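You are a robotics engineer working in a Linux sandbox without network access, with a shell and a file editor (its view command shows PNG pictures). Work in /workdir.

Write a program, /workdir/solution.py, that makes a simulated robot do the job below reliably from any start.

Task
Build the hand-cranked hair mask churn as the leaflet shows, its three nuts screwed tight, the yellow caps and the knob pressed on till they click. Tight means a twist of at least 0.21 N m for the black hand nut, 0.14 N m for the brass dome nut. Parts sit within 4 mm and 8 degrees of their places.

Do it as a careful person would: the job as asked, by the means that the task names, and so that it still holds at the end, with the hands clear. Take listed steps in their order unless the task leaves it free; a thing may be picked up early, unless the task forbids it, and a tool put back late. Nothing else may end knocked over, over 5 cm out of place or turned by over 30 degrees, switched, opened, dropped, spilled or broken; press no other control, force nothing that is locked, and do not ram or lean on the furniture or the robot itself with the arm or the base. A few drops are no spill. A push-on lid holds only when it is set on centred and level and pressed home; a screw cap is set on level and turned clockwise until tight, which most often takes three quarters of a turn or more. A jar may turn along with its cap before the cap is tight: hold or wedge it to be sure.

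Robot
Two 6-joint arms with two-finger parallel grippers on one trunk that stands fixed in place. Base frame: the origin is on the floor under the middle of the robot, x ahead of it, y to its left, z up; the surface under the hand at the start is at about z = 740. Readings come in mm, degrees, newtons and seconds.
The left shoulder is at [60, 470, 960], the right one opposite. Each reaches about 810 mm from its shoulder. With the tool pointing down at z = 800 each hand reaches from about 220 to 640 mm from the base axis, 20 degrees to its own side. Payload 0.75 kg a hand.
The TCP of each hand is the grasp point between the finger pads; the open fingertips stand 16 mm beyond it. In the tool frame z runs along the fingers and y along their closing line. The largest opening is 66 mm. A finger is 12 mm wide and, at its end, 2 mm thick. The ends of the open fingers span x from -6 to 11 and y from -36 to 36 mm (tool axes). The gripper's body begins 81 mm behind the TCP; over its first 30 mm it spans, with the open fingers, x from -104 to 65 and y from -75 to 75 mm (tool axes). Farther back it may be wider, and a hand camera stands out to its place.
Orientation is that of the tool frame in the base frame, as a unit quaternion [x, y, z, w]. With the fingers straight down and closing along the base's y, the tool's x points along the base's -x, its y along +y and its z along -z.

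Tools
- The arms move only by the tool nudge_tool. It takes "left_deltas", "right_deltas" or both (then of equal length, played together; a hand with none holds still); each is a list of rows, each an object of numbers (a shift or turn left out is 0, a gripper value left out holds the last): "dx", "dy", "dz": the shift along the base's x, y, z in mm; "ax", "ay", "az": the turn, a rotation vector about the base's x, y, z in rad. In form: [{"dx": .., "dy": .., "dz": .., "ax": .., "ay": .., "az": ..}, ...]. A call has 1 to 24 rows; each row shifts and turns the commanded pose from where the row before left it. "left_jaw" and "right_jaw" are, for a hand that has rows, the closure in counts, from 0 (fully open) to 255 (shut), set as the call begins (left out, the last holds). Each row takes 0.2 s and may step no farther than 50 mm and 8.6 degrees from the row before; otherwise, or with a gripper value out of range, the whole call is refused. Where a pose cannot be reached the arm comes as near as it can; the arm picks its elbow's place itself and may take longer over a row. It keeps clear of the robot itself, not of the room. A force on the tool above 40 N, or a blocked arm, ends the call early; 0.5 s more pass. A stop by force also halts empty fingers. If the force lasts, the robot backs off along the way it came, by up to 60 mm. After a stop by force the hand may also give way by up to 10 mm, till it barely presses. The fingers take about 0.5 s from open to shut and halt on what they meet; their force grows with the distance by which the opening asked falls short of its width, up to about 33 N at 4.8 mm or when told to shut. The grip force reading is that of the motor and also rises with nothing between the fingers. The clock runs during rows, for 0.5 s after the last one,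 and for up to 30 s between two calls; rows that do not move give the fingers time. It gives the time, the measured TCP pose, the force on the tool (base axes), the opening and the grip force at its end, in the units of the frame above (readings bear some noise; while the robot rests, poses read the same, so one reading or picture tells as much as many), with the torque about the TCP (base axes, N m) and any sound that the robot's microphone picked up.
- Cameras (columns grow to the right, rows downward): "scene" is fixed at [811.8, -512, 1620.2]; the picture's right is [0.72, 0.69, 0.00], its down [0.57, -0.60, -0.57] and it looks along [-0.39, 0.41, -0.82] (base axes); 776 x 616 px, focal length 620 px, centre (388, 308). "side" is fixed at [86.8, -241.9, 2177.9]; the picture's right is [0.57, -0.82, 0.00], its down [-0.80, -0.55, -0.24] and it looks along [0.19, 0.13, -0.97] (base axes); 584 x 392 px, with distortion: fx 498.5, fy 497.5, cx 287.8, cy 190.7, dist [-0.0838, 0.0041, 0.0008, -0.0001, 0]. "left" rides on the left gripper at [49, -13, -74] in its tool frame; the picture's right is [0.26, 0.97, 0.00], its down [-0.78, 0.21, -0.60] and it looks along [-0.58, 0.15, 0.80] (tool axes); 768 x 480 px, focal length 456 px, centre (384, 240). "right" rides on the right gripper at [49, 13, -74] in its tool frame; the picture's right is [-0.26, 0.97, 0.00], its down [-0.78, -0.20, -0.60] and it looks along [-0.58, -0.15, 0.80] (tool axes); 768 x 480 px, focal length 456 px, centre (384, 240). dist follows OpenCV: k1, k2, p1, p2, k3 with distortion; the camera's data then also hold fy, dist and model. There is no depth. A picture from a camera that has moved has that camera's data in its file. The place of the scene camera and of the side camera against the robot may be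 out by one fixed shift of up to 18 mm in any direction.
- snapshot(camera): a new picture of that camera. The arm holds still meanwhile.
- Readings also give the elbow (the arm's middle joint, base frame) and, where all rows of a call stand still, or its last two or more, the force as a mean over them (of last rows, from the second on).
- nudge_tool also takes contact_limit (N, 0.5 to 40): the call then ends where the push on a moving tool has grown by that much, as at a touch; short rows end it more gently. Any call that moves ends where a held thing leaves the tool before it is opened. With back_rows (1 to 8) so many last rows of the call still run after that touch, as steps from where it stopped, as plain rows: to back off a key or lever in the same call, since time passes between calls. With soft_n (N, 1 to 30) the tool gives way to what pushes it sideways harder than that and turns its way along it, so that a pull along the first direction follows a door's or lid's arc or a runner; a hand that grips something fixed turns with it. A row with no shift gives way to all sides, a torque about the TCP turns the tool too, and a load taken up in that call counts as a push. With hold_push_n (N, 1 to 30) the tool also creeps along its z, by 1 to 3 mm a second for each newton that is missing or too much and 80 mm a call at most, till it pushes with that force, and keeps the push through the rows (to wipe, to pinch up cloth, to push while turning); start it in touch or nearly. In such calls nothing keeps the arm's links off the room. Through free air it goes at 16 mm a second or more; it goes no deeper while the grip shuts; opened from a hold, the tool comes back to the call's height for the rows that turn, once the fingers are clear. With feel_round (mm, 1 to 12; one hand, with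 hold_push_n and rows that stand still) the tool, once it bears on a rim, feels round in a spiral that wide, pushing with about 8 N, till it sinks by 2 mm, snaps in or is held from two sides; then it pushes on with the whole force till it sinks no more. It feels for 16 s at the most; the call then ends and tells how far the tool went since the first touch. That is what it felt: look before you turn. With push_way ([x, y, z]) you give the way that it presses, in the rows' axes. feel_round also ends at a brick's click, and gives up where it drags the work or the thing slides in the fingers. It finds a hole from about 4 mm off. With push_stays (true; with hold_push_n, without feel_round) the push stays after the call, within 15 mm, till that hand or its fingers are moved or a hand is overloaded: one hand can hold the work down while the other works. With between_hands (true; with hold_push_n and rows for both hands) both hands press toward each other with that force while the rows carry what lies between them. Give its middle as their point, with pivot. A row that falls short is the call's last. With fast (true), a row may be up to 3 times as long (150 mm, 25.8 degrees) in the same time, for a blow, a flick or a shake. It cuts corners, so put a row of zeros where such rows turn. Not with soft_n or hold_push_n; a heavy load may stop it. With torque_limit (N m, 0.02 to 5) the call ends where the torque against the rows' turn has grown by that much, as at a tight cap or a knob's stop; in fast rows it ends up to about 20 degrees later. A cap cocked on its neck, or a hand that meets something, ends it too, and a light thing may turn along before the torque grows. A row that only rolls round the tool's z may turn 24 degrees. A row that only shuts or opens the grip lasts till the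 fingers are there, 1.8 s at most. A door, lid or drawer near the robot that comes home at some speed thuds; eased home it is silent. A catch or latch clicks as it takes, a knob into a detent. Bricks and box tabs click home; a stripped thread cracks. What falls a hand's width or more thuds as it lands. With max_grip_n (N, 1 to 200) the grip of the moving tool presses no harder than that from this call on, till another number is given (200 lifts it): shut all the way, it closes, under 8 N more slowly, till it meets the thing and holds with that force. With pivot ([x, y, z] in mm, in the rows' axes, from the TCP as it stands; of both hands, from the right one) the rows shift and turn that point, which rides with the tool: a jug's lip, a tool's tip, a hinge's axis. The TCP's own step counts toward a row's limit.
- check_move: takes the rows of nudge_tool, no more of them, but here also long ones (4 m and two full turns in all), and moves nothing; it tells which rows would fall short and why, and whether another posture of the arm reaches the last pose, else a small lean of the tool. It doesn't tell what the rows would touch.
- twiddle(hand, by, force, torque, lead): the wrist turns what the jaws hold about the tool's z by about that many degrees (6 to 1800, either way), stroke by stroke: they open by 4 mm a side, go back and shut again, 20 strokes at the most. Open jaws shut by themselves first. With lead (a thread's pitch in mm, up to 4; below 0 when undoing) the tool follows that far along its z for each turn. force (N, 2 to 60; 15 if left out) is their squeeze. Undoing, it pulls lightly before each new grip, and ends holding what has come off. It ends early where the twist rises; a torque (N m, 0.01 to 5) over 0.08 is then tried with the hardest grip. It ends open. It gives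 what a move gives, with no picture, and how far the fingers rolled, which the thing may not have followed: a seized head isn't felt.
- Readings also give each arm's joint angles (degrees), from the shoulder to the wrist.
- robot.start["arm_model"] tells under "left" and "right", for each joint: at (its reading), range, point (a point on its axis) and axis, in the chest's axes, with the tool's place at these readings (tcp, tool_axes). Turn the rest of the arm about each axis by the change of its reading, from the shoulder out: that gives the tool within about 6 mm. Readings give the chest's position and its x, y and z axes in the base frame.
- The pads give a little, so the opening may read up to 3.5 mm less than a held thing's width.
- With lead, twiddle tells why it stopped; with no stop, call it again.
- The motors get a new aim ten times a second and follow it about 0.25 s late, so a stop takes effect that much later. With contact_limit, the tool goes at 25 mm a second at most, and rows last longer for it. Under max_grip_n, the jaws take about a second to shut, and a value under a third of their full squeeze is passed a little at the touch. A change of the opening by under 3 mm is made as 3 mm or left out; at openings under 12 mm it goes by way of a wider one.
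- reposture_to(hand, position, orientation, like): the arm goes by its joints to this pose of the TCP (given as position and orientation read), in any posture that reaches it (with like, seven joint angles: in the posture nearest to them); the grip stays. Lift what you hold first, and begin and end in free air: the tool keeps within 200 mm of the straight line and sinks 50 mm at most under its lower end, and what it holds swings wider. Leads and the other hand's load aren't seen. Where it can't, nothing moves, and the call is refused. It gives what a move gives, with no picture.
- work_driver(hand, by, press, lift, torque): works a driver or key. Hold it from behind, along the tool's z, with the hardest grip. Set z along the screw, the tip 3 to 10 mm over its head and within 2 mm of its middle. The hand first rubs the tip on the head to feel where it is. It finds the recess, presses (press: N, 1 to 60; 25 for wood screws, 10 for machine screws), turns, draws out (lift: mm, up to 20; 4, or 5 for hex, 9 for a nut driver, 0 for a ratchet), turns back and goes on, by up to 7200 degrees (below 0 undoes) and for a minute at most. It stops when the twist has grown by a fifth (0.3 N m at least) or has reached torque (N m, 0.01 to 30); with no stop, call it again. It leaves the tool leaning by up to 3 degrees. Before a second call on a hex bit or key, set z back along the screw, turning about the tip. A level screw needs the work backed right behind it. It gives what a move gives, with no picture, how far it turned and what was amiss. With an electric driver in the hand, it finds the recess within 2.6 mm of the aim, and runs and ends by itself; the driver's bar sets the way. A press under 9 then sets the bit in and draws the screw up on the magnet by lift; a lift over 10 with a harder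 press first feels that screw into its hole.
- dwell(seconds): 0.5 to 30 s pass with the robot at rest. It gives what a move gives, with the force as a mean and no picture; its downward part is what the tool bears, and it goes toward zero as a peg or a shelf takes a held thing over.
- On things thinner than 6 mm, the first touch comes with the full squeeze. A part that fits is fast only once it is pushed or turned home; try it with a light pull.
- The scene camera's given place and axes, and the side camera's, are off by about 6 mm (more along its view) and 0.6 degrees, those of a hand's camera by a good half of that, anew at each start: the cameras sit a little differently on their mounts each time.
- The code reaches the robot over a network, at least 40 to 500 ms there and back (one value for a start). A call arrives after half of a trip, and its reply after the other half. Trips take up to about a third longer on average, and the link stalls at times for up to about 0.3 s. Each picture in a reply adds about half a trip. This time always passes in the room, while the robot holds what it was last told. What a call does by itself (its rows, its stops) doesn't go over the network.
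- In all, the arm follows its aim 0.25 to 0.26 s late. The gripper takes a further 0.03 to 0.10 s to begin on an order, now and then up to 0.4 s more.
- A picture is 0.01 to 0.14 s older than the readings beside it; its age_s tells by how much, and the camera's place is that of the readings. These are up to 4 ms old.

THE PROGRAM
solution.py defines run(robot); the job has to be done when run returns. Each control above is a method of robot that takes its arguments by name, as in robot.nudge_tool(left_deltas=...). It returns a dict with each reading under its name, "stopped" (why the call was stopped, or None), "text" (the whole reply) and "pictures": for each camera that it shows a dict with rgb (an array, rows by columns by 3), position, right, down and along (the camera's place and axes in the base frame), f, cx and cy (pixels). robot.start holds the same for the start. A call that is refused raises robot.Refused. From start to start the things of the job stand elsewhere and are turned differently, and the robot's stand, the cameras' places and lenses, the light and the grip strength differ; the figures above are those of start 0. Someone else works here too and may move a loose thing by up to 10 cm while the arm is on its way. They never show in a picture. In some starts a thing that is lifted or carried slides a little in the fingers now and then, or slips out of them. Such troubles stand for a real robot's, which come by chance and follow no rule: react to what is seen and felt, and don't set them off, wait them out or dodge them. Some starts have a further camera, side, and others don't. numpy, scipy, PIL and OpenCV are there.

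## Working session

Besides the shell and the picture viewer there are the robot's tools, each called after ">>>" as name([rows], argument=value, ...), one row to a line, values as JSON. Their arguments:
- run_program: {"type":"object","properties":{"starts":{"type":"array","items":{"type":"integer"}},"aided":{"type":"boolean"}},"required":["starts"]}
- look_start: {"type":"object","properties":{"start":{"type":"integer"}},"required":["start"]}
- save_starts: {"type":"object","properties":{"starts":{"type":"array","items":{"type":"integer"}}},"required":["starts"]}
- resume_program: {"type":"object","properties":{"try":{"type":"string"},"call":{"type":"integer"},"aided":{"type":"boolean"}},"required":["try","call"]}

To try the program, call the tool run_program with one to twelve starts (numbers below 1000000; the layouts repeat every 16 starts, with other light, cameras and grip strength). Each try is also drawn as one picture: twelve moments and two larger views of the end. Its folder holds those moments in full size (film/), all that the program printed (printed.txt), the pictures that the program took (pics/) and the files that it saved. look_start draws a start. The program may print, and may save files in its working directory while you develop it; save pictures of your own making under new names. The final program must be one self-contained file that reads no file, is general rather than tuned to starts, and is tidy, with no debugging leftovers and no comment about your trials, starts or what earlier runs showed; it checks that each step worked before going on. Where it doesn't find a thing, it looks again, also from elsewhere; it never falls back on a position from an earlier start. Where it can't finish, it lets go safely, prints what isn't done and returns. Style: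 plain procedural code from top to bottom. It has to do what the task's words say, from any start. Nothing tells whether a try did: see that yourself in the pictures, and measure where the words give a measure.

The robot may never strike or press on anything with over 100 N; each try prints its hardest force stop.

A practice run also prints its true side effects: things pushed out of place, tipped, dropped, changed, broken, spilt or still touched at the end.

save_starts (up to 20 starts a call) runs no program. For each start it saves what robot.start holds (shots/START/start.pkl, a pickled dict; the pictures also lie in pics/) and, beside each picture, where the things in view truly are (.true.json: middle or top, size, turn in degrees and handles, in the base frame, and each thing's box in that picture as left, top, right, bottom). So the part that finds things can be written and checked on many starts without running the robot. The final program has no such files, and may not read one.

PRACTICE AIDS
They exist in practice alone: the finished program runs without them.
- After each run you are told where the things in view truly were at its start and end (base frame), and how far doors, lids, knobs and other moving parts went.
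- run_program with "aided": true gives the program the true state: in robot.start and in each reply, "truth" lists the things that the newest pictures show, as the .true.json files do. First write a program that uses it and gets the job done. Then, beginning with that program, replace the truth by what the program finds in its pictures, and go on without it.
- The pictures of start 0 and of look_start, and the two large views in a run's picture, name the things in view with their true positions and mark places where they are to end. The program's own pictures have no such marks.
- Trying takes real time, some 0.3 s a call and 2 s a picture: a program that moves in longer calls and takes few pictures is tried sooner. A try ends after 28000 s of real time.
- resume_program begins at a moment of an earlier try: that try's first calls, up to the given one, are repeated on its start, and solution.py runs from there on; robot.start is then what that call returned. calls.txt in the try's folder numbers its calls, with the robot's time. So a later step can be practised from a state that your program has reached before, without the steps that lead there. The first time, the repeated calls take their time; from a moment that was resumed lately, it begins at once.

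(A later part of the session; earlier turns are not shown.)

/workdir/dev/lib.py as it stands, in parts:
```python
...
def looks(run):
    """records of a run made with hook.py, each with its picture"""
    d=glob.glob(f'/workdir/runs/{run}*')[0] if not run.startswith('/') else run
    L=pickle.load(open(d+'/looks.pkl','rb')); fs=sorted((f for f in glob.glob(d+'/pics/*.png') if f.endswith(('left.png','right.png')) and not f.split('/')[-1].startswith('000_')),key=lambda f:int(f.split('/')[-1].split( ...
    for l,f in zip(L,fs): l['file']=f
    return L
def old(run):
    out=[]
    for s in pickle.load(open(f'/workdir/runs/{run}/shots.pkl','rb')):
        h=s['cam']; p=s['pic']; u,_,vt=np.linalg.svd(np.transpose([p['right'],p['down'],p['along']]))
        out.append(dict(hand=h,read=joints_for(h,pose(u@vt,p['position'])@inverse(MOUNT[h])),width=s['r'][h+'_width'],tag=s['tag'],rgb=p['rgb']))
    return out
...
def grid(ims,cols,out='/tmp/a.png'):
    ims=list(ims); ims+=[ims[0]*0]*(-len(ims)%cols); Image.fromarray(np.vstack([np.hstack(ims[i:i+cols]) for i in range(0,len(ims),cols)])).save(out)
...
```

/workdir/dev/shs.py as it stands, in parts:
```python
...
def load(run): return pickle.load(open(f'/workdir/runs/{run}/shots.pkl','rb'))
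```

```bash
cd /workdir && cat src/s4*.py; cat build.py; cat dev/lib.py dev/hook.py dev/xlib.py dev/x10.py dev/d_base.py
```

```text
# ---------------------------------------------------------------- arms

SIDE = {'left': 1, 'right': -1}
SHOULDER = {hand: np.array([60, 470. * side, 960]) for hand, side in SIDE.items()}
UPPER_ARM, FOREARM, HAND = np.array([59.55, 0, 300]), 300., 199.8
DOWN = np.diag([-1., 1, -1])
STICK = np.array([.15, .6, .25, .15, .15, .15]) * DEG
MOUNT = {hand: pose(rot_z(165.1 * DEG * side) @ rot_y(36.6 * DEG) @ rot_z(-90 * DEG), [48.7, -12.8 * side, -74.4])
         for hand, side in SIDE.items()}
FINGER = np.array([[8.4, 0, 15.4], [8.3, 1.5, 15.8], [-1.35, -.15, 15], [-.8, 1.5, 14],
                   [18.3, 6.5, -38], [19.5, 25.3, -38.7], [-19.5, 4.9, -35.9], [-13, 19, -41]])
KNUCKLE = np.array([[x, y, z] for x, z in ((19, -38), (28.5, -49), (31.5, -60), (-24, -45), (-24, -75), (20, -72)) for y in (5, 34)])
TRIM_EASE = np.array([1, 0, .5, .4, 1, 0])
arms = {}


def chain(hand, q):
    """The tool's pose for joint angles q, with a point on each joint's axis and the axes."""
    waist = rot_z(q[0])
    upper = waist @ rot_y(q[1])
    fore = upper @ rot_y(q[2])
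    rolled = fore @ rot_z(q[3])
    tool = rolled @ rot_y(q[4]) @ rot_z(q[5])
    elbow = SHOULDER[hand] + upper @ UPPER_ARM
    wrist = elbow + fore[:, 2] * FOREARM
    return (pose(tool, wrist + tool[:, 2] * HAND), np.array([SHOULDER[hand], SHOULDER[hand], elbow, wrist, wrist, wrist]),
            np.array([UP, waist[:, 1], waist[:, 1], fore[:, 2], rolled[:, 1], tool[:, 2]]))


def tool_at(hand, q):
    return chain(hand, q)[0]


def joints_for(hand, T):
    """The joint angles that put the tool at T, or with the arm stretched out towards it."""
    w = T[:3, 3] - T[:3, 2] * HAND - SHOULDER[hand]
    upper, crook = norm(UPPER_ARM), np.arctan2(UPPER_ARM[0], UPPER_ARM[2])
    bend = np.arccos(np.clip((w @ w - upper ** 2 - FOREARM ** 2) / (2 * upper * FOREARM), -1, 1))
    waist = np.arctan2(w[1], w[0])
    lift = np.arctan2(norm(w[:2]), w[2]) - np.arctan2(FOREARM * np.sin(bend), upper + FOREARM * np.cos(bend)) - crook
    M = (rot_z(waist) @ rot_y(lift + bend + crook)).T @ T[:3, :3]
    return np.array([waist, lift, bend + crook, np.arctan2(M[1, 2], M[0, 2]), lean(M), np.arctan2(M[2, 1], -M[2, 0])])


def sag_terms(hand, q):
    """How each joint's true angle depends on the arm's error figures: six offsets and four yields under the arm's weight."""
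    T, points, axes = chain(hand, q)
    masses = ((.8, (points[1] + points[2]) / 2, 2), (.75, (points[2] + points[3]) / 2, 3), (.9, points[3] + 90 * T[:3, 2], 6))
    torque = sum(-.00981 * mass * np.cross(axes, centre - points)[:, 2] * (np.arange(6) < last) for mass, centre, last in masses)
    return np.c_[np.eye(6), np.diag(torque)[:, 1:5]]


def true_joints(hand, read):
    return read + sag_terms(hand, read) @ arms[hand]['errors']


def read_joints(hand, true):
    return true - sag_terms(hand, true - sag_terms(hand, true) @ arms[hand]['errors']) @ arms[hand]['errors']


def note_reading(hand, T):
    arm = arms[hand]
    arm['read'] = joints_for(hand, T)
    arm['q'] = true_joints(hand, arm['read'])
    arm['T'] = tool_at(hand, arm['q'])


def note(reply):
    """Takes the readings of a reply in."""
    for hand, arm in arms.items():
        note_reading(hand, pose(Rotation.from_quat(reply[hand + '_orientation']).as_matrix(), reply[hand + '_position']))
        arm['width'] = reply[hand + '_width']
        arm['force'] = np.array(reply[hand + '_contact_force'])
    return reply


def row(step):
    return dict(zip(('dx', 'dy', 'dz', 'ax', 'ay', 'az'), map(float, step)))


def send(hand, rows, jaw=None, **options):
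    """Plays rows on one arm, up to a stop."""
    if jaw is not None:
        options[hand + '_jaw'] = int(np.clip(round(255 * (1 - jaw / 66)), 0, 255))
    for first in range(0, len(rows), 24):
        reply = note(robot.nudge_tool(**{hand + '_deltas': rows[first:first + 24]}, **options))
        if reply['stopped']:
            arms[hand]['slack'][:] = 0
            break
    return reply


def follow(hand, path, pace=30., rest=0, **options):
    """Leads the arm through a list of joint angles, each joint's aim ahead of it by what its friction takes."""
    arm = arms[hand]
    q, lead = arm['q'], np.zeros(6)
    aim, offset, rows = tool_at(hand, arm['read'] + arm['slack']), arm['read'] - arm['q'], []
    for goal in path:
        travel = norm(tool_at(hand, goal)[:3, 3] - tool_at(hand, q)[:3, 3])
        count = int(max(travel / pace, np.abs((goal - q) * [1, 1, 1, 1, 1, .7]).sum() / (7.5 * DEG))) + 1
        step, drift = (goal - q) / count, (read_joints(hand, goal) - goal - offset) / count * (travel > 15)
        for _ in range(count):
            q, offset, lead = q + step, offset + drift, np.clip(lead + step / (.1 * DEG), -1, 1)
            T = tool_at(hand, q + offset + STICK * lead)
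            move = np.r_[T[:3, 3] - aim[:3, 3], turn_vector(T[:3, :3] @ aim[:3, :3].T)]
            pieces = int(max(norm(move[:3]) / 48, norm(move[3:]) / (8.4 * DEG))) + 1
            rows += [row(move / pieces)] * pieces
            aim = T
    before = arm['read']
    reply = send(hand, rows + [row([0])] * rest, **options)
    if not reply['stopped']:
        behind = np.where(np.abs(arm['read'] - before) < 1.5 * DEG, q + offset - arm['read'], 0)
        arm['slack'] = np.clip(STICK * lead + behind, -1.3 * STICK, 1.3 * STICK)
    return reply


def straight(hand, start, end, step=25.):
    """Joint angles along the straight way between two poses."""
    move = untwist(end @ inverse(start), start[:3, 3])
    count = int(max(norm(move[:3]) / step, norm(move[3:]) / (7 * DEG))) + 1
    return [joints_for(hand, twist(move * k / count, start[:3, 3]) @ start) for k in range(1, count + 1)]


def go(hand, T, **options):
    return follow(hand, straight(hand, arms[hand]['T'], T), **options)


def lowered(hand, point, z):
    """The joint angles at which the shoulder alone has brought a point of the tool to height z."""
    q = arms[hand]['q'].copy()
    for _ in range(2):
        T, points, axes = chain(hand, q)
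        p = apply(T, point)
        q[1] += (z - p[2]) / np.cross(axes[1], p - points[1])[2]
    return q


def trim(hand, point, target, within=.45, tries=7):
    """Shifts the hand sideways till lowering the shoulder would bring a point of the tool onto the target."""
    for _ in range(tries):
        T, points, axes = chain(hand, lowered(hand, point, target[2]))
        p = apply(T, point)
        miss = (target - p)[:2]
        if norm(miss) < within:
            break
        J = np.cross(axes, p - points).T
        J = (J - np.outer(J[:, 1], J[2] / J[2, 1]))[:2] * TRIM_EASE
        follow(hand, [arms[hand]['q'] + TRIM_EASE * (np.linalg.pinv(J) @ miss)])
    return norm(miss)


def finger_corners(corners, width):
    return [(corners + [0, width / 2, 0]) * [1, side, 1] for side in (-1, 1)]


def look(hand):
    """A picture from a hand's camera, with the camera's pose and the pixels that the fingers leave free."""
    picture = robot.snapshot(camera=hand)['pictures'][hand]
    u, _, vt = np.linalg.svd(np.transpose([picture['right'], picture['down'], picture['along']]))
    note_reading(hand, pose(u @ vt, picture['position']) @ inverse(MOUNT[hand]))
    return make_view(hand, picture)


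def make_view(hand, picture):
    arm = arms[hand]
    view = dict(image=cv2.GaussianBlur(np.float32(picture['rgb']), (0, 0), .8), f=picture['f'], hand=hand, read=arm['read'],
                centre=np.array([picture['cx'] - .5, picture['cy'] - .5]), tool=arm['T'], T=arm['T'] @ arm['mount'])
    covered = np.zeros(view['image'].shape[:2], np.uint8)
    for corners in finger_corners(FINGER, arm['width']) + finger_corners(KNUCKLE, arm['width']):
        cv2.fillConvexPoly(covered, cv2.convexHull(np.int32(project(view, apply(arm['T'], corners)))), 1)
    view['free'] = cv2.dilate(covered, np.ones((9, 9))) == 0
    return view


def measure_mount(hand, views):
    """Finds where the camera sits on the hand from the outlines of the open fingers."""
    image = np.max([view['image'] for view in views], 0)
    view = dict(image=image, f=views[0]['f'], centre=views[0]['centre'], T=MOUNT[hand], free=np.ones(image.shape[:2], bool))
    spread, t = np.array([2.5, 2.5, 2.5, .005, .005, .005]), np.linspace(.03, .97, 24)[:, None]
    for reach in (14, 10, 7, 5, 3, 2, 1.5, 1.5):
        parts = []
        for corners in finger_corners(FINGER, 66):
            uv = project(view, corners)
            hull = cv2.convexHull(np.float32(uv), returnPoints=False)[:, 0]
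            for a, b in zip(hull, np.roll(hull, -1)):
                if min(a, b) < 4:
                    points = (corners[a] + t * (corners[b] - corners[a]))[::1 if norm(uv[b] - uv[a]) > 20 else 8]
                    parts.append(np.c_[points, np.tile(unit(uv[b] - uv[a])[::-1] * [1, -1], (len(points), 1))])
        parts = np.vstack(parts)
        parts = parts[in_picture(view, project(view, parts[:, :3])) & (parts[:, 2] > -22)]
        line = dict(points=parts[:, :3], uv=project(view, parts[:, :3]), n=parts[:, 3:])
        span = int(2 * reach) + 2
        grey = profiles(image, line['uv'], line['n'], span).mean(2)
        rise = np.maximum(grey[:, 2:] - grey[:, :-2], 0) ** 3 / (grey[:, :-2] + 8) + 1e-9
        offset = rise @ np.arange(1 - span, span) / rise.sum(1)
        eye = view['T'][:3, 3]
        A, so_far, x = -sensitivity(view, line, eye), untwist(view['T'] @ inverse(MOUNT[hand]), MOUNT[hand][:3, 3]), np.zeros(6)
        for _ in range(5):
            weight = 1 / (1 + ((offset - A @ x) / (.5 * reach)) ** 2)
            x = np.linalg.solve(A.T @ (A * weight[:, None]) + np.diag(spread ** -2), A.T @ (weight * offset) - so_far / spread ** 2)
        view['T'] = twist(x, eye) @ view['T']
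    arms[hand]['mount'] = view['T']
    return np.median(np.abs(offset - A @ x))


def start_arms():
    for hand in SIDE:
        arms[hand] = dict(errors=np.zeros(10), mount=MOUNT[hand], slack=np.zeros(6), held=None)
    note(robot.start)
# usage: build.py [experiment file]  -> solution.py ; always writes dev/churn.py (library only)
import sys,glob
src='\n\n'.join(open(f).read() for f in sorted(glob.glob('/workdir/src/s*.py')))
open('/workdir/dev/churn.py','w').write(src)
if len(sys.argv)>1:
    extra=''.join('\n\n'+open(f).read() for f in sys.argv[1:] if f!='final')
    open('/workdir/solution.py','w').write(src+extra)
import sys,pickle,json,glob; sys.path.insert(0,'/workdir/dev')
import churn as C
from churn import *
from PIL import Image
np.set_printoptions(linewidth=200,suppress=True,precision=2)
def reset():
    for h in SIDE: arms[h]=dict(errors=np.zeros(10),mount=MOUNT[h],slack=np.zeros(6),held=None,width=66)
reset()
def looks(run):
    """records of a run made with hook.py, each with its picture"""
    d=glob.glob(f'/workdir/runs/{run}*')[0] if not run.startswith('/') else run
    L=pickle.load(open(d+'/looks.pkl','rb')); fs=sorted((f for f in glob.glob(d+'/pics/*.png') if f.endswith(('left.png','right.png')) and not f.split('/')[-1].startswith('000_')),key=lambda f:int(f.split('/')[-1].split('_')[0]))
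    for l,f in zip(L,fs): l['file']=f
    return L
def old(run):
    out=[]
    for s in pickle.load(open(f'/workdir/runs/{run}/shots.pkl','rb')):
        h=s['cam']; p=s['pic']; u,_,vt=np.linalg.svd(np.transpose([p['right'],p['down'],p['along']]))
        out.append(dict(hand=h,read=joints_for(h,pose(u@vt,p['position'])@inverse(MOUNT[h])),width=s['r'][h+'_width'],tag=s['tag'],rgb=p['rgb']))
    return out
def view_of(l,logged=False):
    h=l['hand']; a=arms[h]
    if logged: a['errors']=l['errors']; a['mount']=l['mount']
    a['width']=l['width']; note_reading(h,tool_at(h,l['read']))
    rgb=l['rgb'] if 'rgb' in l else np.array(Image.open(l['file']).convert('RGB'))
    v=make_view(h,dict(rgb=rgb,f=455.9,cx=384,cy=240)); v['rgb']=rgb; v['tag']=l['tag']; return v
def draw(v,items,gain=.7,scale=1,crop=None,dot=True):
    im=((v['rgb']/255.)**gain*255).astype(np.uint8); im=cv2.resize(im,None,fx=scale,fy=scale,interpolation=cv2.INTER_CUBIC); pts=[]
    for i,(sh,T) in enumerate(items):
        uv=outline(v,sh,T,items[:i]+items[i+1:])['uv']; pts.append(uv)
        for u in uv: cv2.circle(im,tuple(np.round(((u+.5)*scale-.5)*8).astype(int)),4,(255,0,255),-1,cv2.LINE_AA,3)
    if crop:
        uv=pts[0] if len(pts[0]) else np.array([[384,240.]]); c=((uv.min(0)+uv.max(0))/2*scale).astype(int); im=np.pad(im,((crop,crop),(crop,crop),(0,0)))[c[1]+crop//2:c[1]+crop//2+crop,c[0]+crop//2:c[0]+crop//2+crop]
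    return np.ascontiguousarray(im)
def grid(ims,cols,out='/tmp/a.png'):
    ims=list(ims); ims+=[ims[0]*0]*(-len(ims)%cols); Image.fromarray(np.vstack([np.hstack(ims[i:i+cols]) for i in range(0,len(ims),cols)])).save(out)
def truth(start): return json.load(open(f'/workdir/shots/{start%16}/pics/000_scene.true.json'))['things']
def dims_step(build,par,obs,free,reach=1.5,prior=.7,eps=.1,par0=None,spread=(3,3,3,.05,.05,.05)):
    """one Gauss-Newton step on dimensions; obs: list of [view, T, others]; each view's pose is free"""
    keys=list(free); sh=build(par); alt=[build({**par,k:par[k]+eps}) for k in keys]; H=np.eye(len(keys))/prior**2; g=np.zeros(len(keys)); qs=[]
    if par0: g-=np.array([par[k]-par0[k] for k in keys])/prior**2
    for o in obs:
        v,T=o[0],o[1]; others=o[2] if len(o)>2 else ()
        m,q,n,_=fit([v],[(sh,T)],T[:3,3],spread,others,reaches=(reach,reach)); o[1]=T=m@T; qs.append(q)
        L=outline(v,sh,T,others)
        if len(L['uv'])<20: continue
        d,s=seek(v,L,reach); A=sensitivity(v,L,T[:3,3]); B=[]
        for a in alt:
            M=outline(v,a,T,others); D=norm(L['points'][:,None]-M['points'][None])+5*(L['solid'][:,None]!=M['solid'][None])+2*(1-L['n']@M['n'].T); j=D.argmin(1); ok=D[np.arange(len(j)),j]<1.2
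            b=((M['uv'][j]-L['uv'])*unit(L['n']+M['n'][j])).sum(1)/eps; B.append(np.where(ok,b,0))
        B=np.array(B).T; w=s*(1+L['contour'])/(1+(d/(.5*reach))**2)**2/(2*reach**2)
        Haa=A.T@(A*w[:,None])+np.diag(np.array(spread,float)**-2); Hab=A.T@(B*w[:,None]); K=np.linalg.solve(Haa,Hab)
        H+=B.T@(B*w[:,None])-Hab.T@K; g+=B.T@(w*d)-K.T@(A.T@(w*d))
    x=np.linalg.solve(H,g); sd=np.sqrt(np.diag(np.linalg.inv(H)))
    for k,a in zip(keys,x): par[k]=round(float(par[k]+np.clip(a,-.6,.6)),3)
    return np.array(qs),dict(zip(keys,sd.round(2)))
import pickle as _pickle
LOG = []
TAG = ['']
_make_view = make_view
def make_view(hand, picture):
    v = _make_view(hand, picture)
    a = arms[hand]
    LOG.append(dict(hand=hand, read=a['read'].copy(), width=a['width'], tag=TAG[0], errors=a['errors'].copy(), mount=a['mount'].copy(), slack=a['slack'].copy()))
    _pickle.dump(LOG, open('looks.pkl', 'wb'))
    return v
def tool_frame(hand, point, yaw, tilt):
    out = unit(np.r_[point[:2] - SHOULDER[hand][:2], 0])
    return turn(np.cross(out, UP) * tilt) @ rot_z(yaw) @ DOWN

def reachable(hand, T, reach=578):
    q = joints_for(hand, T) / DEG
    return (norm(T[:3, 3] - T[:3, 2] * HAND - SHOULDER[hand]) < reach and q[1] < 67 and q[2] < 150 and abs(q[3]) < 110 and 18 < q[4] < 120 and abs(q[5]) < 168)

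def sighting(hand, point, R, distance):
    along = R @ MOUNT[hand][:3, :3] @ unit(np.array([0, -.2, 1]))
    return pose(R, point - along * distance - R @ MOUNT[hand][:3, 3])

LOW = np.array([[0,0,16],[-104,28,-84],[-104,-28,-84],[66,0,-70],[0,75,-81],[0,-75,-81]])
def jgo(hand, T):
    q0, q1 = arms[hand]['q'], joints_for(hand, T)
    low = min(apply(tool_at(hand, q0 + (q1 - q0) * t), LOW)[:, 2].min() for t in np.linspace(0, 1, 15))
    path = [q1]
    if low < 885:
        path = [joints_for(hand, shifted(arms[hand]['T'], UP * (890 - low))), joints_for(hand, shifted(T, UP * (890 - low))), q1]
    r = follow(hand, path, pace=40, rest=1)
    if r['stopped'] or 'reach' in r['text']: print(TAG, r['stopped'], r['text'][:200])

def tool_frame(hand, point, yaw, tilt):
    out = unit(np.r_[point[:2] - SHOULDER[hand][:2], 0])
    return turn(np.cross(out, UP) * tilt) @ rot_z(yaw) @ DOWN

def reachable(hand, T, reach=578):
    q = joints_for(hand, T) / DEG
    return (norm(T[:3, 3] - T[:3, 2] * HAND - SHOULDER[hand]) < reach and q[1] < 67 and q[2] < 150 and abs(q[3]) < 110 and 18 < q[4] < 120 and abs(q[5]) < 168)

def sighting(hand, point, R, distance):
    along = R @ MOUNT[hand][:3, :3] @ unit(np.array([0, -.2, 1]))
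    return pose(R, point - along * distance - R @ MOUNT[hand][:3, 3])

LOW = np.array([[0,0,16],[-104,28,-84],[-104,-28,-84],[66,0,-70],[0,75,-81],[0,-75,-81]])
def jgo(hand, T):
    q0, q1 = arms[hand]['q'], joints_for(hand, T)
    low = min(apply(tool_at(hand, q0 + (q1 - q0) * t), LOW)[:, 2].min() for t in np.linspace(0, 1, 15))
    path = [q1]
    if low < 885:
        path = [joints_for(hand, shifted(arms[hand]['T'], UP * (890 - low))), joints_for(hand, shifted(T, UP * (890 - low))), q1]
    r = follow(hand, path, pace=40, rest=1)
    if r['stopped'] or 'reach' in r['text']: print(TAG, r['stopped'], r['text'][:200])

def run(r):
    global robot
    robot = r
    start_arms()
    base = np.array([t for t in r.start['truth'] if t['name'] == 'churn base'][0]['centre']) * [1, 1, 0] + [0, 0, 762]
    park = {h: pose(DOWN, [300, 400 * SIDE[h], 1040]) for h in SIDE}
    for h in ('right', 'left'): jgo(h, park[h])
    rng = np.random.default_rng(1)
    for h in ('right', 'left'):
        TAG[0] = 'survey'; views = []
        for x, y in ((330, 430), (330, 270), (330, 100), (450, 20), (560, 120), (560, 280), (560, 440), (440, 360)):
            p = np.array([x, y * SIDE[h], 748.])
            for tilt in np.arange(0, 50, 5) * DEG:
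                T = sighting(h, p, tool_frame(h, p, -SIDE[h] * (15 if y > 200 else 40) * DEG, tilt), 320)
                if reachable(h, T): break
            jgo(h, T); views.append(look(h))
        print(h, measure_mount(h, views), untwist(inverse(MOUNT[h]) @ arms[h]['mount'], np.zeros(3)).round(3))
        arms[h]['mount'] = MOUNT[h]
        TAG[0] = 'cal'; todo = []
        while len(todo) < 20:
            p = base + np.r_[rng.uniform(-30, 30, 2), 0]
            R = turn(np.r_[rng.normal(0, .15, 2), 0]) @ tool_frame(h, p, rng.uniform(-np.pi, np.pi), rng.uniform(0, .7))
            T = sighting(h, p, R, rng.uniform(220, 340))
            if reachable(h, T) and apply(T, LOW)[:, 2].min() > 895 and apply(T, LOW)[:, 0].max() < 660: todo.append(T)
        errs = []
        for T in sorted(todo, key=lambda T: joints_for(h, T)[5]):
            jgo(h, T); e = [norm(arms[h]['T'][:3, 3] - T[:3, 3])]
            if len(errs) < 6:
                for k in range(4):
                    go(h, T); e.append(norm(arms[h]['T'][:3, 3] - T[:3, 3]))
                print(np.round(e, 1), untwist(T @ inverse(arms[h]['T']), T[:3, 3])[3:].round(3))
            errs.append(e); look(h)
        TAG[0] = ''; jgo(h, park[h])
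from lib import *
def base(p): return [solid(box(250,p['W'],step=3),0,p['t'],top=p['f'],foot=p['g']),solid(circle(p['ro'],p['u']),p['t'],p['rh'],[circle(p['ri'],p['u'])])]+pin(p['r'],p['t'],p['h'],p['s'])+pin(p['r'],p['t'],p['h'],-p['s'])
def bridge(p): return [solid(box(240,p['W'],step=2),0,p['t'],[circle(p['a'],p['s']),circle(p['a'],-p['s']),circle(p['b'],p['u1']),circle(p['b'],p['u2'])])]+pin(p['r'],p['t'],p['h'],p['ax'])
def pot(p): return [solid(circle(54),0,p['h'],[circle(p['ri'])],top=p['f'],foot=p['g'])]
PB=dict(W=130,t=14,f=3.5,g=3.5,ro=58.7,ri=55,rh=20,u=25,r=4,s=105,h=120)
PG=dict(W=50,t=8,a=4.35,s=105,b=9.5,u1=5,u2=45,r=4,ax=-45,h=71)
def grab(v,items,reach=50):
    T0=v['T'].copy(); best=None
    for roll in np.radians([-3,-1.5,0,1.5,3]):
        v['T']=T0@pose(rot_z(roll),[0,0,0]); Ls=[outline(v,sh,T) for sh,T in items]; L={k:np.concatenate([l[k] for l in Ls]) for k in Ls[0]}
        if len(L['uv'])<150: v['T']=T0; return None
        d,sc=slide(v,L,reach)
        if best is None or sc>best[0]: best=(sc,v['T']@pose(turn([d[1]/v['f'],-d[0]/v['f'],0]),[0,0,0]))
    v['T']=best[1]; m,q,n,H=fit([v],items,v['T'][:3,3],[8,8,8,.03,.03,.03],reaches=(10,8,6,4,3,2,1.5,1.2)); v['T0']=T0; v['T']=inverse(m)@v['T']; v['H']=H; return q
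if __name__=='__main__':
    L=looks('008_start1'); ob=[];og=[]; TB=at(493,10,748,90*DEG); TG=at(353,10,756,90*DEG); TP=at(550,232,748); POT=pot(dict(h=70,ri=51,f=1.5,g=2))
    for l in L:
        if l['tag']!='cal': continue
        v=view_of(l); q=grab(v,[(base(PB),TB),(bridge(PG),TG)]); del v['maps']; print(round(q,2),end=' ')
        ob.append([v,TB,[(bridge(PG),TG),(POT,TP)]])
        if len(outline(v,bridge(PG),TG)['uv'])>300: og.append([v,TG])
    for it in range(8):
        q,sd=dims_step(base,PB,ob,PB,reach=2.5 if it<4 else 1.3,prior=2); print(PB,q.mean().round(3))
    print(sd)
    for it in range(6):
        q,sd=dims_step(bridge,PG,og,PG,reach=2 if it<3 else 1.2,prior=2); print(PG,q.mean().round(3))
    print(sd)
    grid([draw(o[0],[(base(PB),o[1])]) for o in ob[2:40:10]],2)
```

View /workdir/start0/pics/000_scene.png

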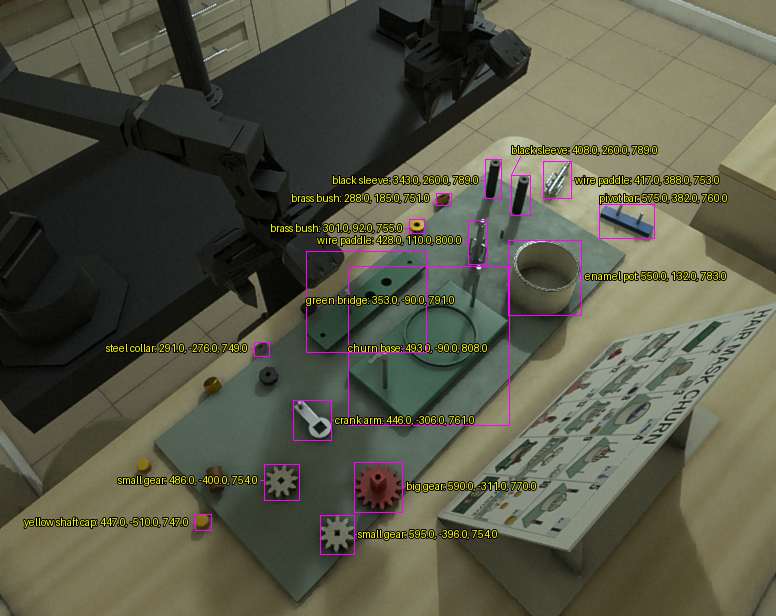

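```bash
cd /workdir && python3 - <<'E'
import json
t=json.load(open('shots/1/pics/000_scene.true.json'))
print(t.keys())
for x in t['things']: print(x)
E
ls runs/008_start1 runs/008_start1/pics | head -40; cat runs/008_start1/printed.txt | head -50
```

```text
dict_keys(['time_s', 'things'])
{'name': 'churn base', 'centre': [493.0, 10.0, 808.0], 'size': [250.0, 130.0, 120.0], 'yaw': -90.0, 'tilt': 0, 'foot_top_z': [748.0, 868.0], 'box': [195, 196, 326, 364]}
{'name': 'enamel pot', 'centre': [550.0, 232.0, 783.0], 'size': [108.0, 108.0, 70.0], 'yaw': -90.0, 'tilt': 0, 'foot_top_z': [748.0, 818.0], 'box': [215, 357, 313, 464]}
{'name': 'pivot bar', 'centre': [435.0, 402.0, 768.0], 'size': [99.0, 24.0, 40.0], 'yaw': -178.0, 'tilt': 0, 'foot_top_z': [748.0, 788.0], 'box': [371, 473, 457, 529]}
{'name': 'wire paddle', 'centre': [447.0, 187.0, 800.0], 'size': [37.0, 37.0, 103.0], 'yaw': -49.0, 'tilt': 0, 'foot_top_z': [748.0, 851.0], 'box': [318, 318, 345, 380]}
{'name': 'black sleeve', 'centre': [408.0, 360.0, 789.0], 'size': [20.0, 19.0, 82.0], 'yaw': -90.0, 'tilt': 0, 'foot_top_z': [748.0, 830.0], 'box': [410, 416, 430, 472]}
{'name': 'brass bush', 'centre': [369.0, 225.0, 755.0], 'size': [28.0, 27.0, 15.0], 'yaw': 34.0, 'tilt': 0, 'foot_top_z': [748.0, 763.0], 'box': [388, 359, 409, 380]}
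{'name': 'small gear', 'centre': [587.0, -359.0, 754.0], 'size': [47.0, 45.0, 12.0], 'yaw': 159.0, 'tilt': 0, 'foot_top_z': [748.0, 760.0], 'box': [132, 176, 161, 196]}
{'name': 'wire paddle', 'centre': [615.0, 427.0, 792.0], 'size': [37.0, 37.0, 103.0], 'yaw': -40.0, 'tilt': 0, 'foot_top_z': [740.0, 843.0], 'box': [246, 545, 285, 609]}
{'name': 'black sleeve', 'centre': [343.0, 360.0, 789.0], 'size': [20.0, 19.0, 82.0], 'yaw': -90.0, 'tilt': 0, 'foot_top_z': [748.0, 830.0], 'box': [458, 396, 481, 452]}
{'name': 'brass bush', 'centre': [417.0, 298.0, 755.0], 'size': [28.0, 27.0, 15.0], 'yaw': 119.0, 'tilt': 0, 'foot_top_z': [748.0, 763.0], 'box': [378, 412, 401, 435]}
{'name': 'small gear', 'centre': [457.0, -399.0, 752.0], 'size': [47.0, 45.0, 12.0], 'yaw': -47.0, 'tilt': 15, 'foot_top_z': [738.0, 766.0], 'box': [199, 152, 225, 166]}
{'name': 'green bridge', 'centre': [353.0, 10.0, 791.0], 'size': [240.0, 50.0, 71.0], 'yaw': -90.0, 'tilt': 0, 'foot_top_z': [756.0, 827.0], 'box': [304, 216, 395, 326]}
{'name': 'steel collar', 'centre': [484.0, -195.0, 752.0], 'size': [24.0, 23.0, 8.0], 'yaw': 77.0, 'tilt': 0, 'foot_top_z': [748.0, 756.0], 'box': [220, 216, 235, 228]}
{'name': 'big gear', 'centre': [583.0, -204.0, 770.0], 'size': [66.0, 67.0, 44.0], 'yaw': 151.0, 'tilt': 0, 'foot_top_z': [748.0, 792.0], 'box': [145, 212, 188, 249]}
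{'name': 'crank arm', 'centre': [403.0, -195.0, 761.0], 'size': [70.0, 31.0, 26.0], 'yaw': -90.0, 'tilt': 0, 'foot_top_z': [748.0, 774.0], 'box': [263, 190, 287, 223]}
{'name': 'yellow shaft cap', 'centre': [324.0, -403.0, 749.0], 'size': [18.0, 18.0, 14.0], 'yaw': -4.0, 'tilt': 90, 'foot_top_z': [736.0, 762.0], 'box': [274, 138, 285, 148]}
runs/008_start1:
calls.txt
film
film.png
looks.pkl
pics
printed.txt
solution.py

runs/008_start1/pics:
000_left.json
000_left.png
000_right.json
000_right.png
000_scene.json
000_scene.png
000_side.json
000_side.png
005_right.json
005_right.png
008_right.json
008_right.png
010_right.json
010_right.png
013_right.json
013_right.png
015_right.json
015_right.png
018_right.json
018_right.png
020_right.json
020_right.png
023_right.json
023_right.png
032_right.json
032_right.png
039_right.json
039_right.png
046_right.json
046_right.png
right 0.05522509495496499 [-1.092 -0.099  0.266 -0.006 -0.002  0.007]
[7.8 6.6 1.2 2.6 2.1] [ 0.003  0.002 -0.007]
[4.9 0.9 2.4 1.8 1.5] [-0.007 -0.006  0.004]
[1.9 1.1 1.3 2.1 3. ] [ 0.    -0.004 -0.003]
[5.6 3.2 2.3 0.7 2.4] [ 0.005 -0.002 -0.004]
[1.4 2.8 2.1 3.2 3.9] [ 0.009 -0.011  0.001]
[5.2 2.1 1.5 0.9 1.8] [ 0.006 -0.004 -0.003]
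left 0.07785534833051772 [-1.909e+00  1.655e+00  2.103e+00 -4.000e-03  4.000e-03 -1.000e-03]
[5.3 8.  0.6 1.1 1.2] [ 0.003  0.006 -0.   ]
[3.  0.9 1.2 1.8 2.6] [-0.001  0.005 -0.   ]
[3.2 2.  2.5 5.1 3.5] [-0.002  0.     0.001]
[3.5 1.5 1.  0.8 2.3] [0.009 0.001 0.   ]
[2.3 1.9 2.3 1.2 2.3] [ 0.005  0.002 -0.001]
[8.  1.3 0.6 1.1 0.5] [ 0.003 -0.     0.004]
```

```bash
cd /workdir && cat > /tmp/v.py <<'E'
import sys; sys.path.insert(0,'/workdir/dev')
from lib import *
L=[l for l in looks('008_start3') if l['tag']=='survey']
grid([cv2.resize(np.array(Image.open(l['file']).convert('RGB')),None,fx=.6,fy=.6,interpolation=cv2.INTER_AREA) for l in L],4)
E
python3 /tmp/v.py
```

```text
(no output)
```

View /tmp/a.png

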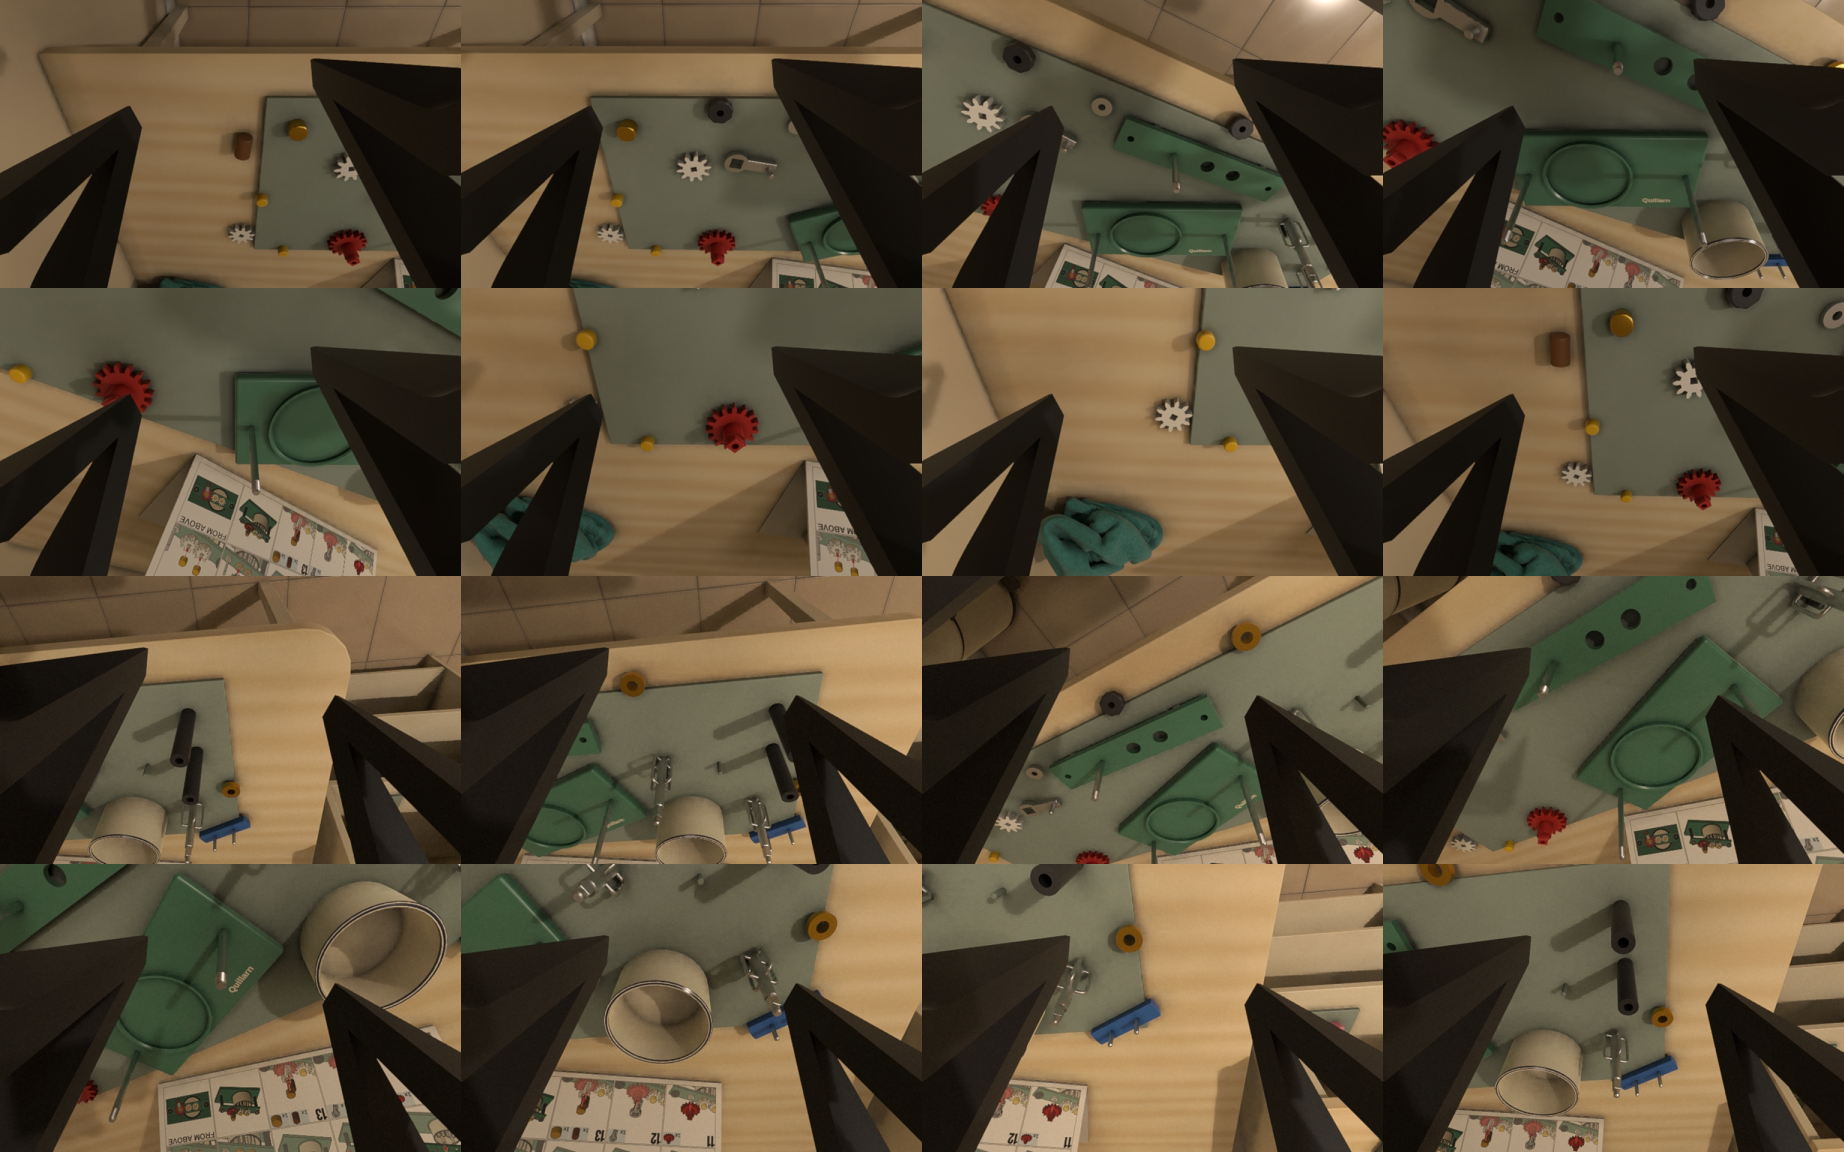

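```bash
cd /workdir && cat > /tmp/v.py <<'E'
import sys; sys.path.insert(0,'/workdir/dev')
from lib import *
L=old('005_start0'); print([(i,l['tag'],l['hand']) for i,l in enumerate(L)])
ims=[]
for i,l in enumerate(L):
    im=((l['rgb']/255.)**.65*255).astype(np.uint8)[30:330,234:534].copy(); cv2.putText(im,f"{i} {l['tag']}",(2,14),0,.5,(255,255,0),1); ims.append(im)
grid(ims[:24],6,'/tmp/a.png'); grid(ims[24:],6,'/tmp/b.png')
L=old('007_start16'); print([(i,l['tag'],l['hand']) for i,l in enumerate(L)])
grid([cv2.resize(((l['rgb']/255.)**.65*255).astype(np.uint8),None,fx=.5,fy=.5,interpolation=cv2.INTER_AREA) for l in L],4,'/tmp/c.png')
E
python3 /tmp/v.py
```

```text
[(0, 'nut', 'right'), (1, 'nut', 'right'), (2, 'nut2', 'right'), (3, 'nut2', 'right'), (4, 'collar', 'right'), (5, 'collar', 'right'), (6, 'dome', 'right'), (7, 'dome', 'right'), (8, 'cap2', 'right'), (9, 'cap2', 'right'), (10, 'cap', 'right'), (11, 'cap', 'right'), (12, 'knob', 'right'), (13, 'knob', 'right'), (14, 'gear', 'right'), (15, 'gear', 'right'), (16, 'big', 'right'), (17, 'big', 'right'), (18, 'crank', 'right'), (19, 'crank', 'right'), (20, 'stud', 'right'), (21, 'stud', 'right'), (22, 'bridge', 'right'), (23, 'bridge', 'right'), (24, 'bush', 'left'), (25, 'bush', 'left'), (26, 'bush2', 'left'), (27, 'bush2', 'left'), (28, 'sleeve', 'left'), (29, 'sleeve', 'left'), (30, 'paddle', 'left'), (31, 'paddle', 'left'), (32, 'lying', 'left'), (33, 'lying', 'left'), (34, 'bar', 'left'), (35, 'bar', 'left'), (36, 'pot', 'left'), (37, 'pot', 'left')]
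[(0, 'base', 'right'), (1, 'bridge', 'right'), (2, 'crank', 'right'), (3, 'big', 'right'), (4, 'nut', 'right'), (5, 'knob', 'right'), (6, 'cap', 'right'), (7, 'dome', 'right'), (8, 'gear', 'right'), (9, 'bush', 'left'), (10, 'bush2', 'left'), (11, 'paddle', 'left'), (12, 'paddletop', 'left'), (13, 'bar', 'left'), (14, 'lying', 'left'), (15, 'g0', 'left'), (16, 'g90', 'left'), (17, 'g180', 'left')]
```

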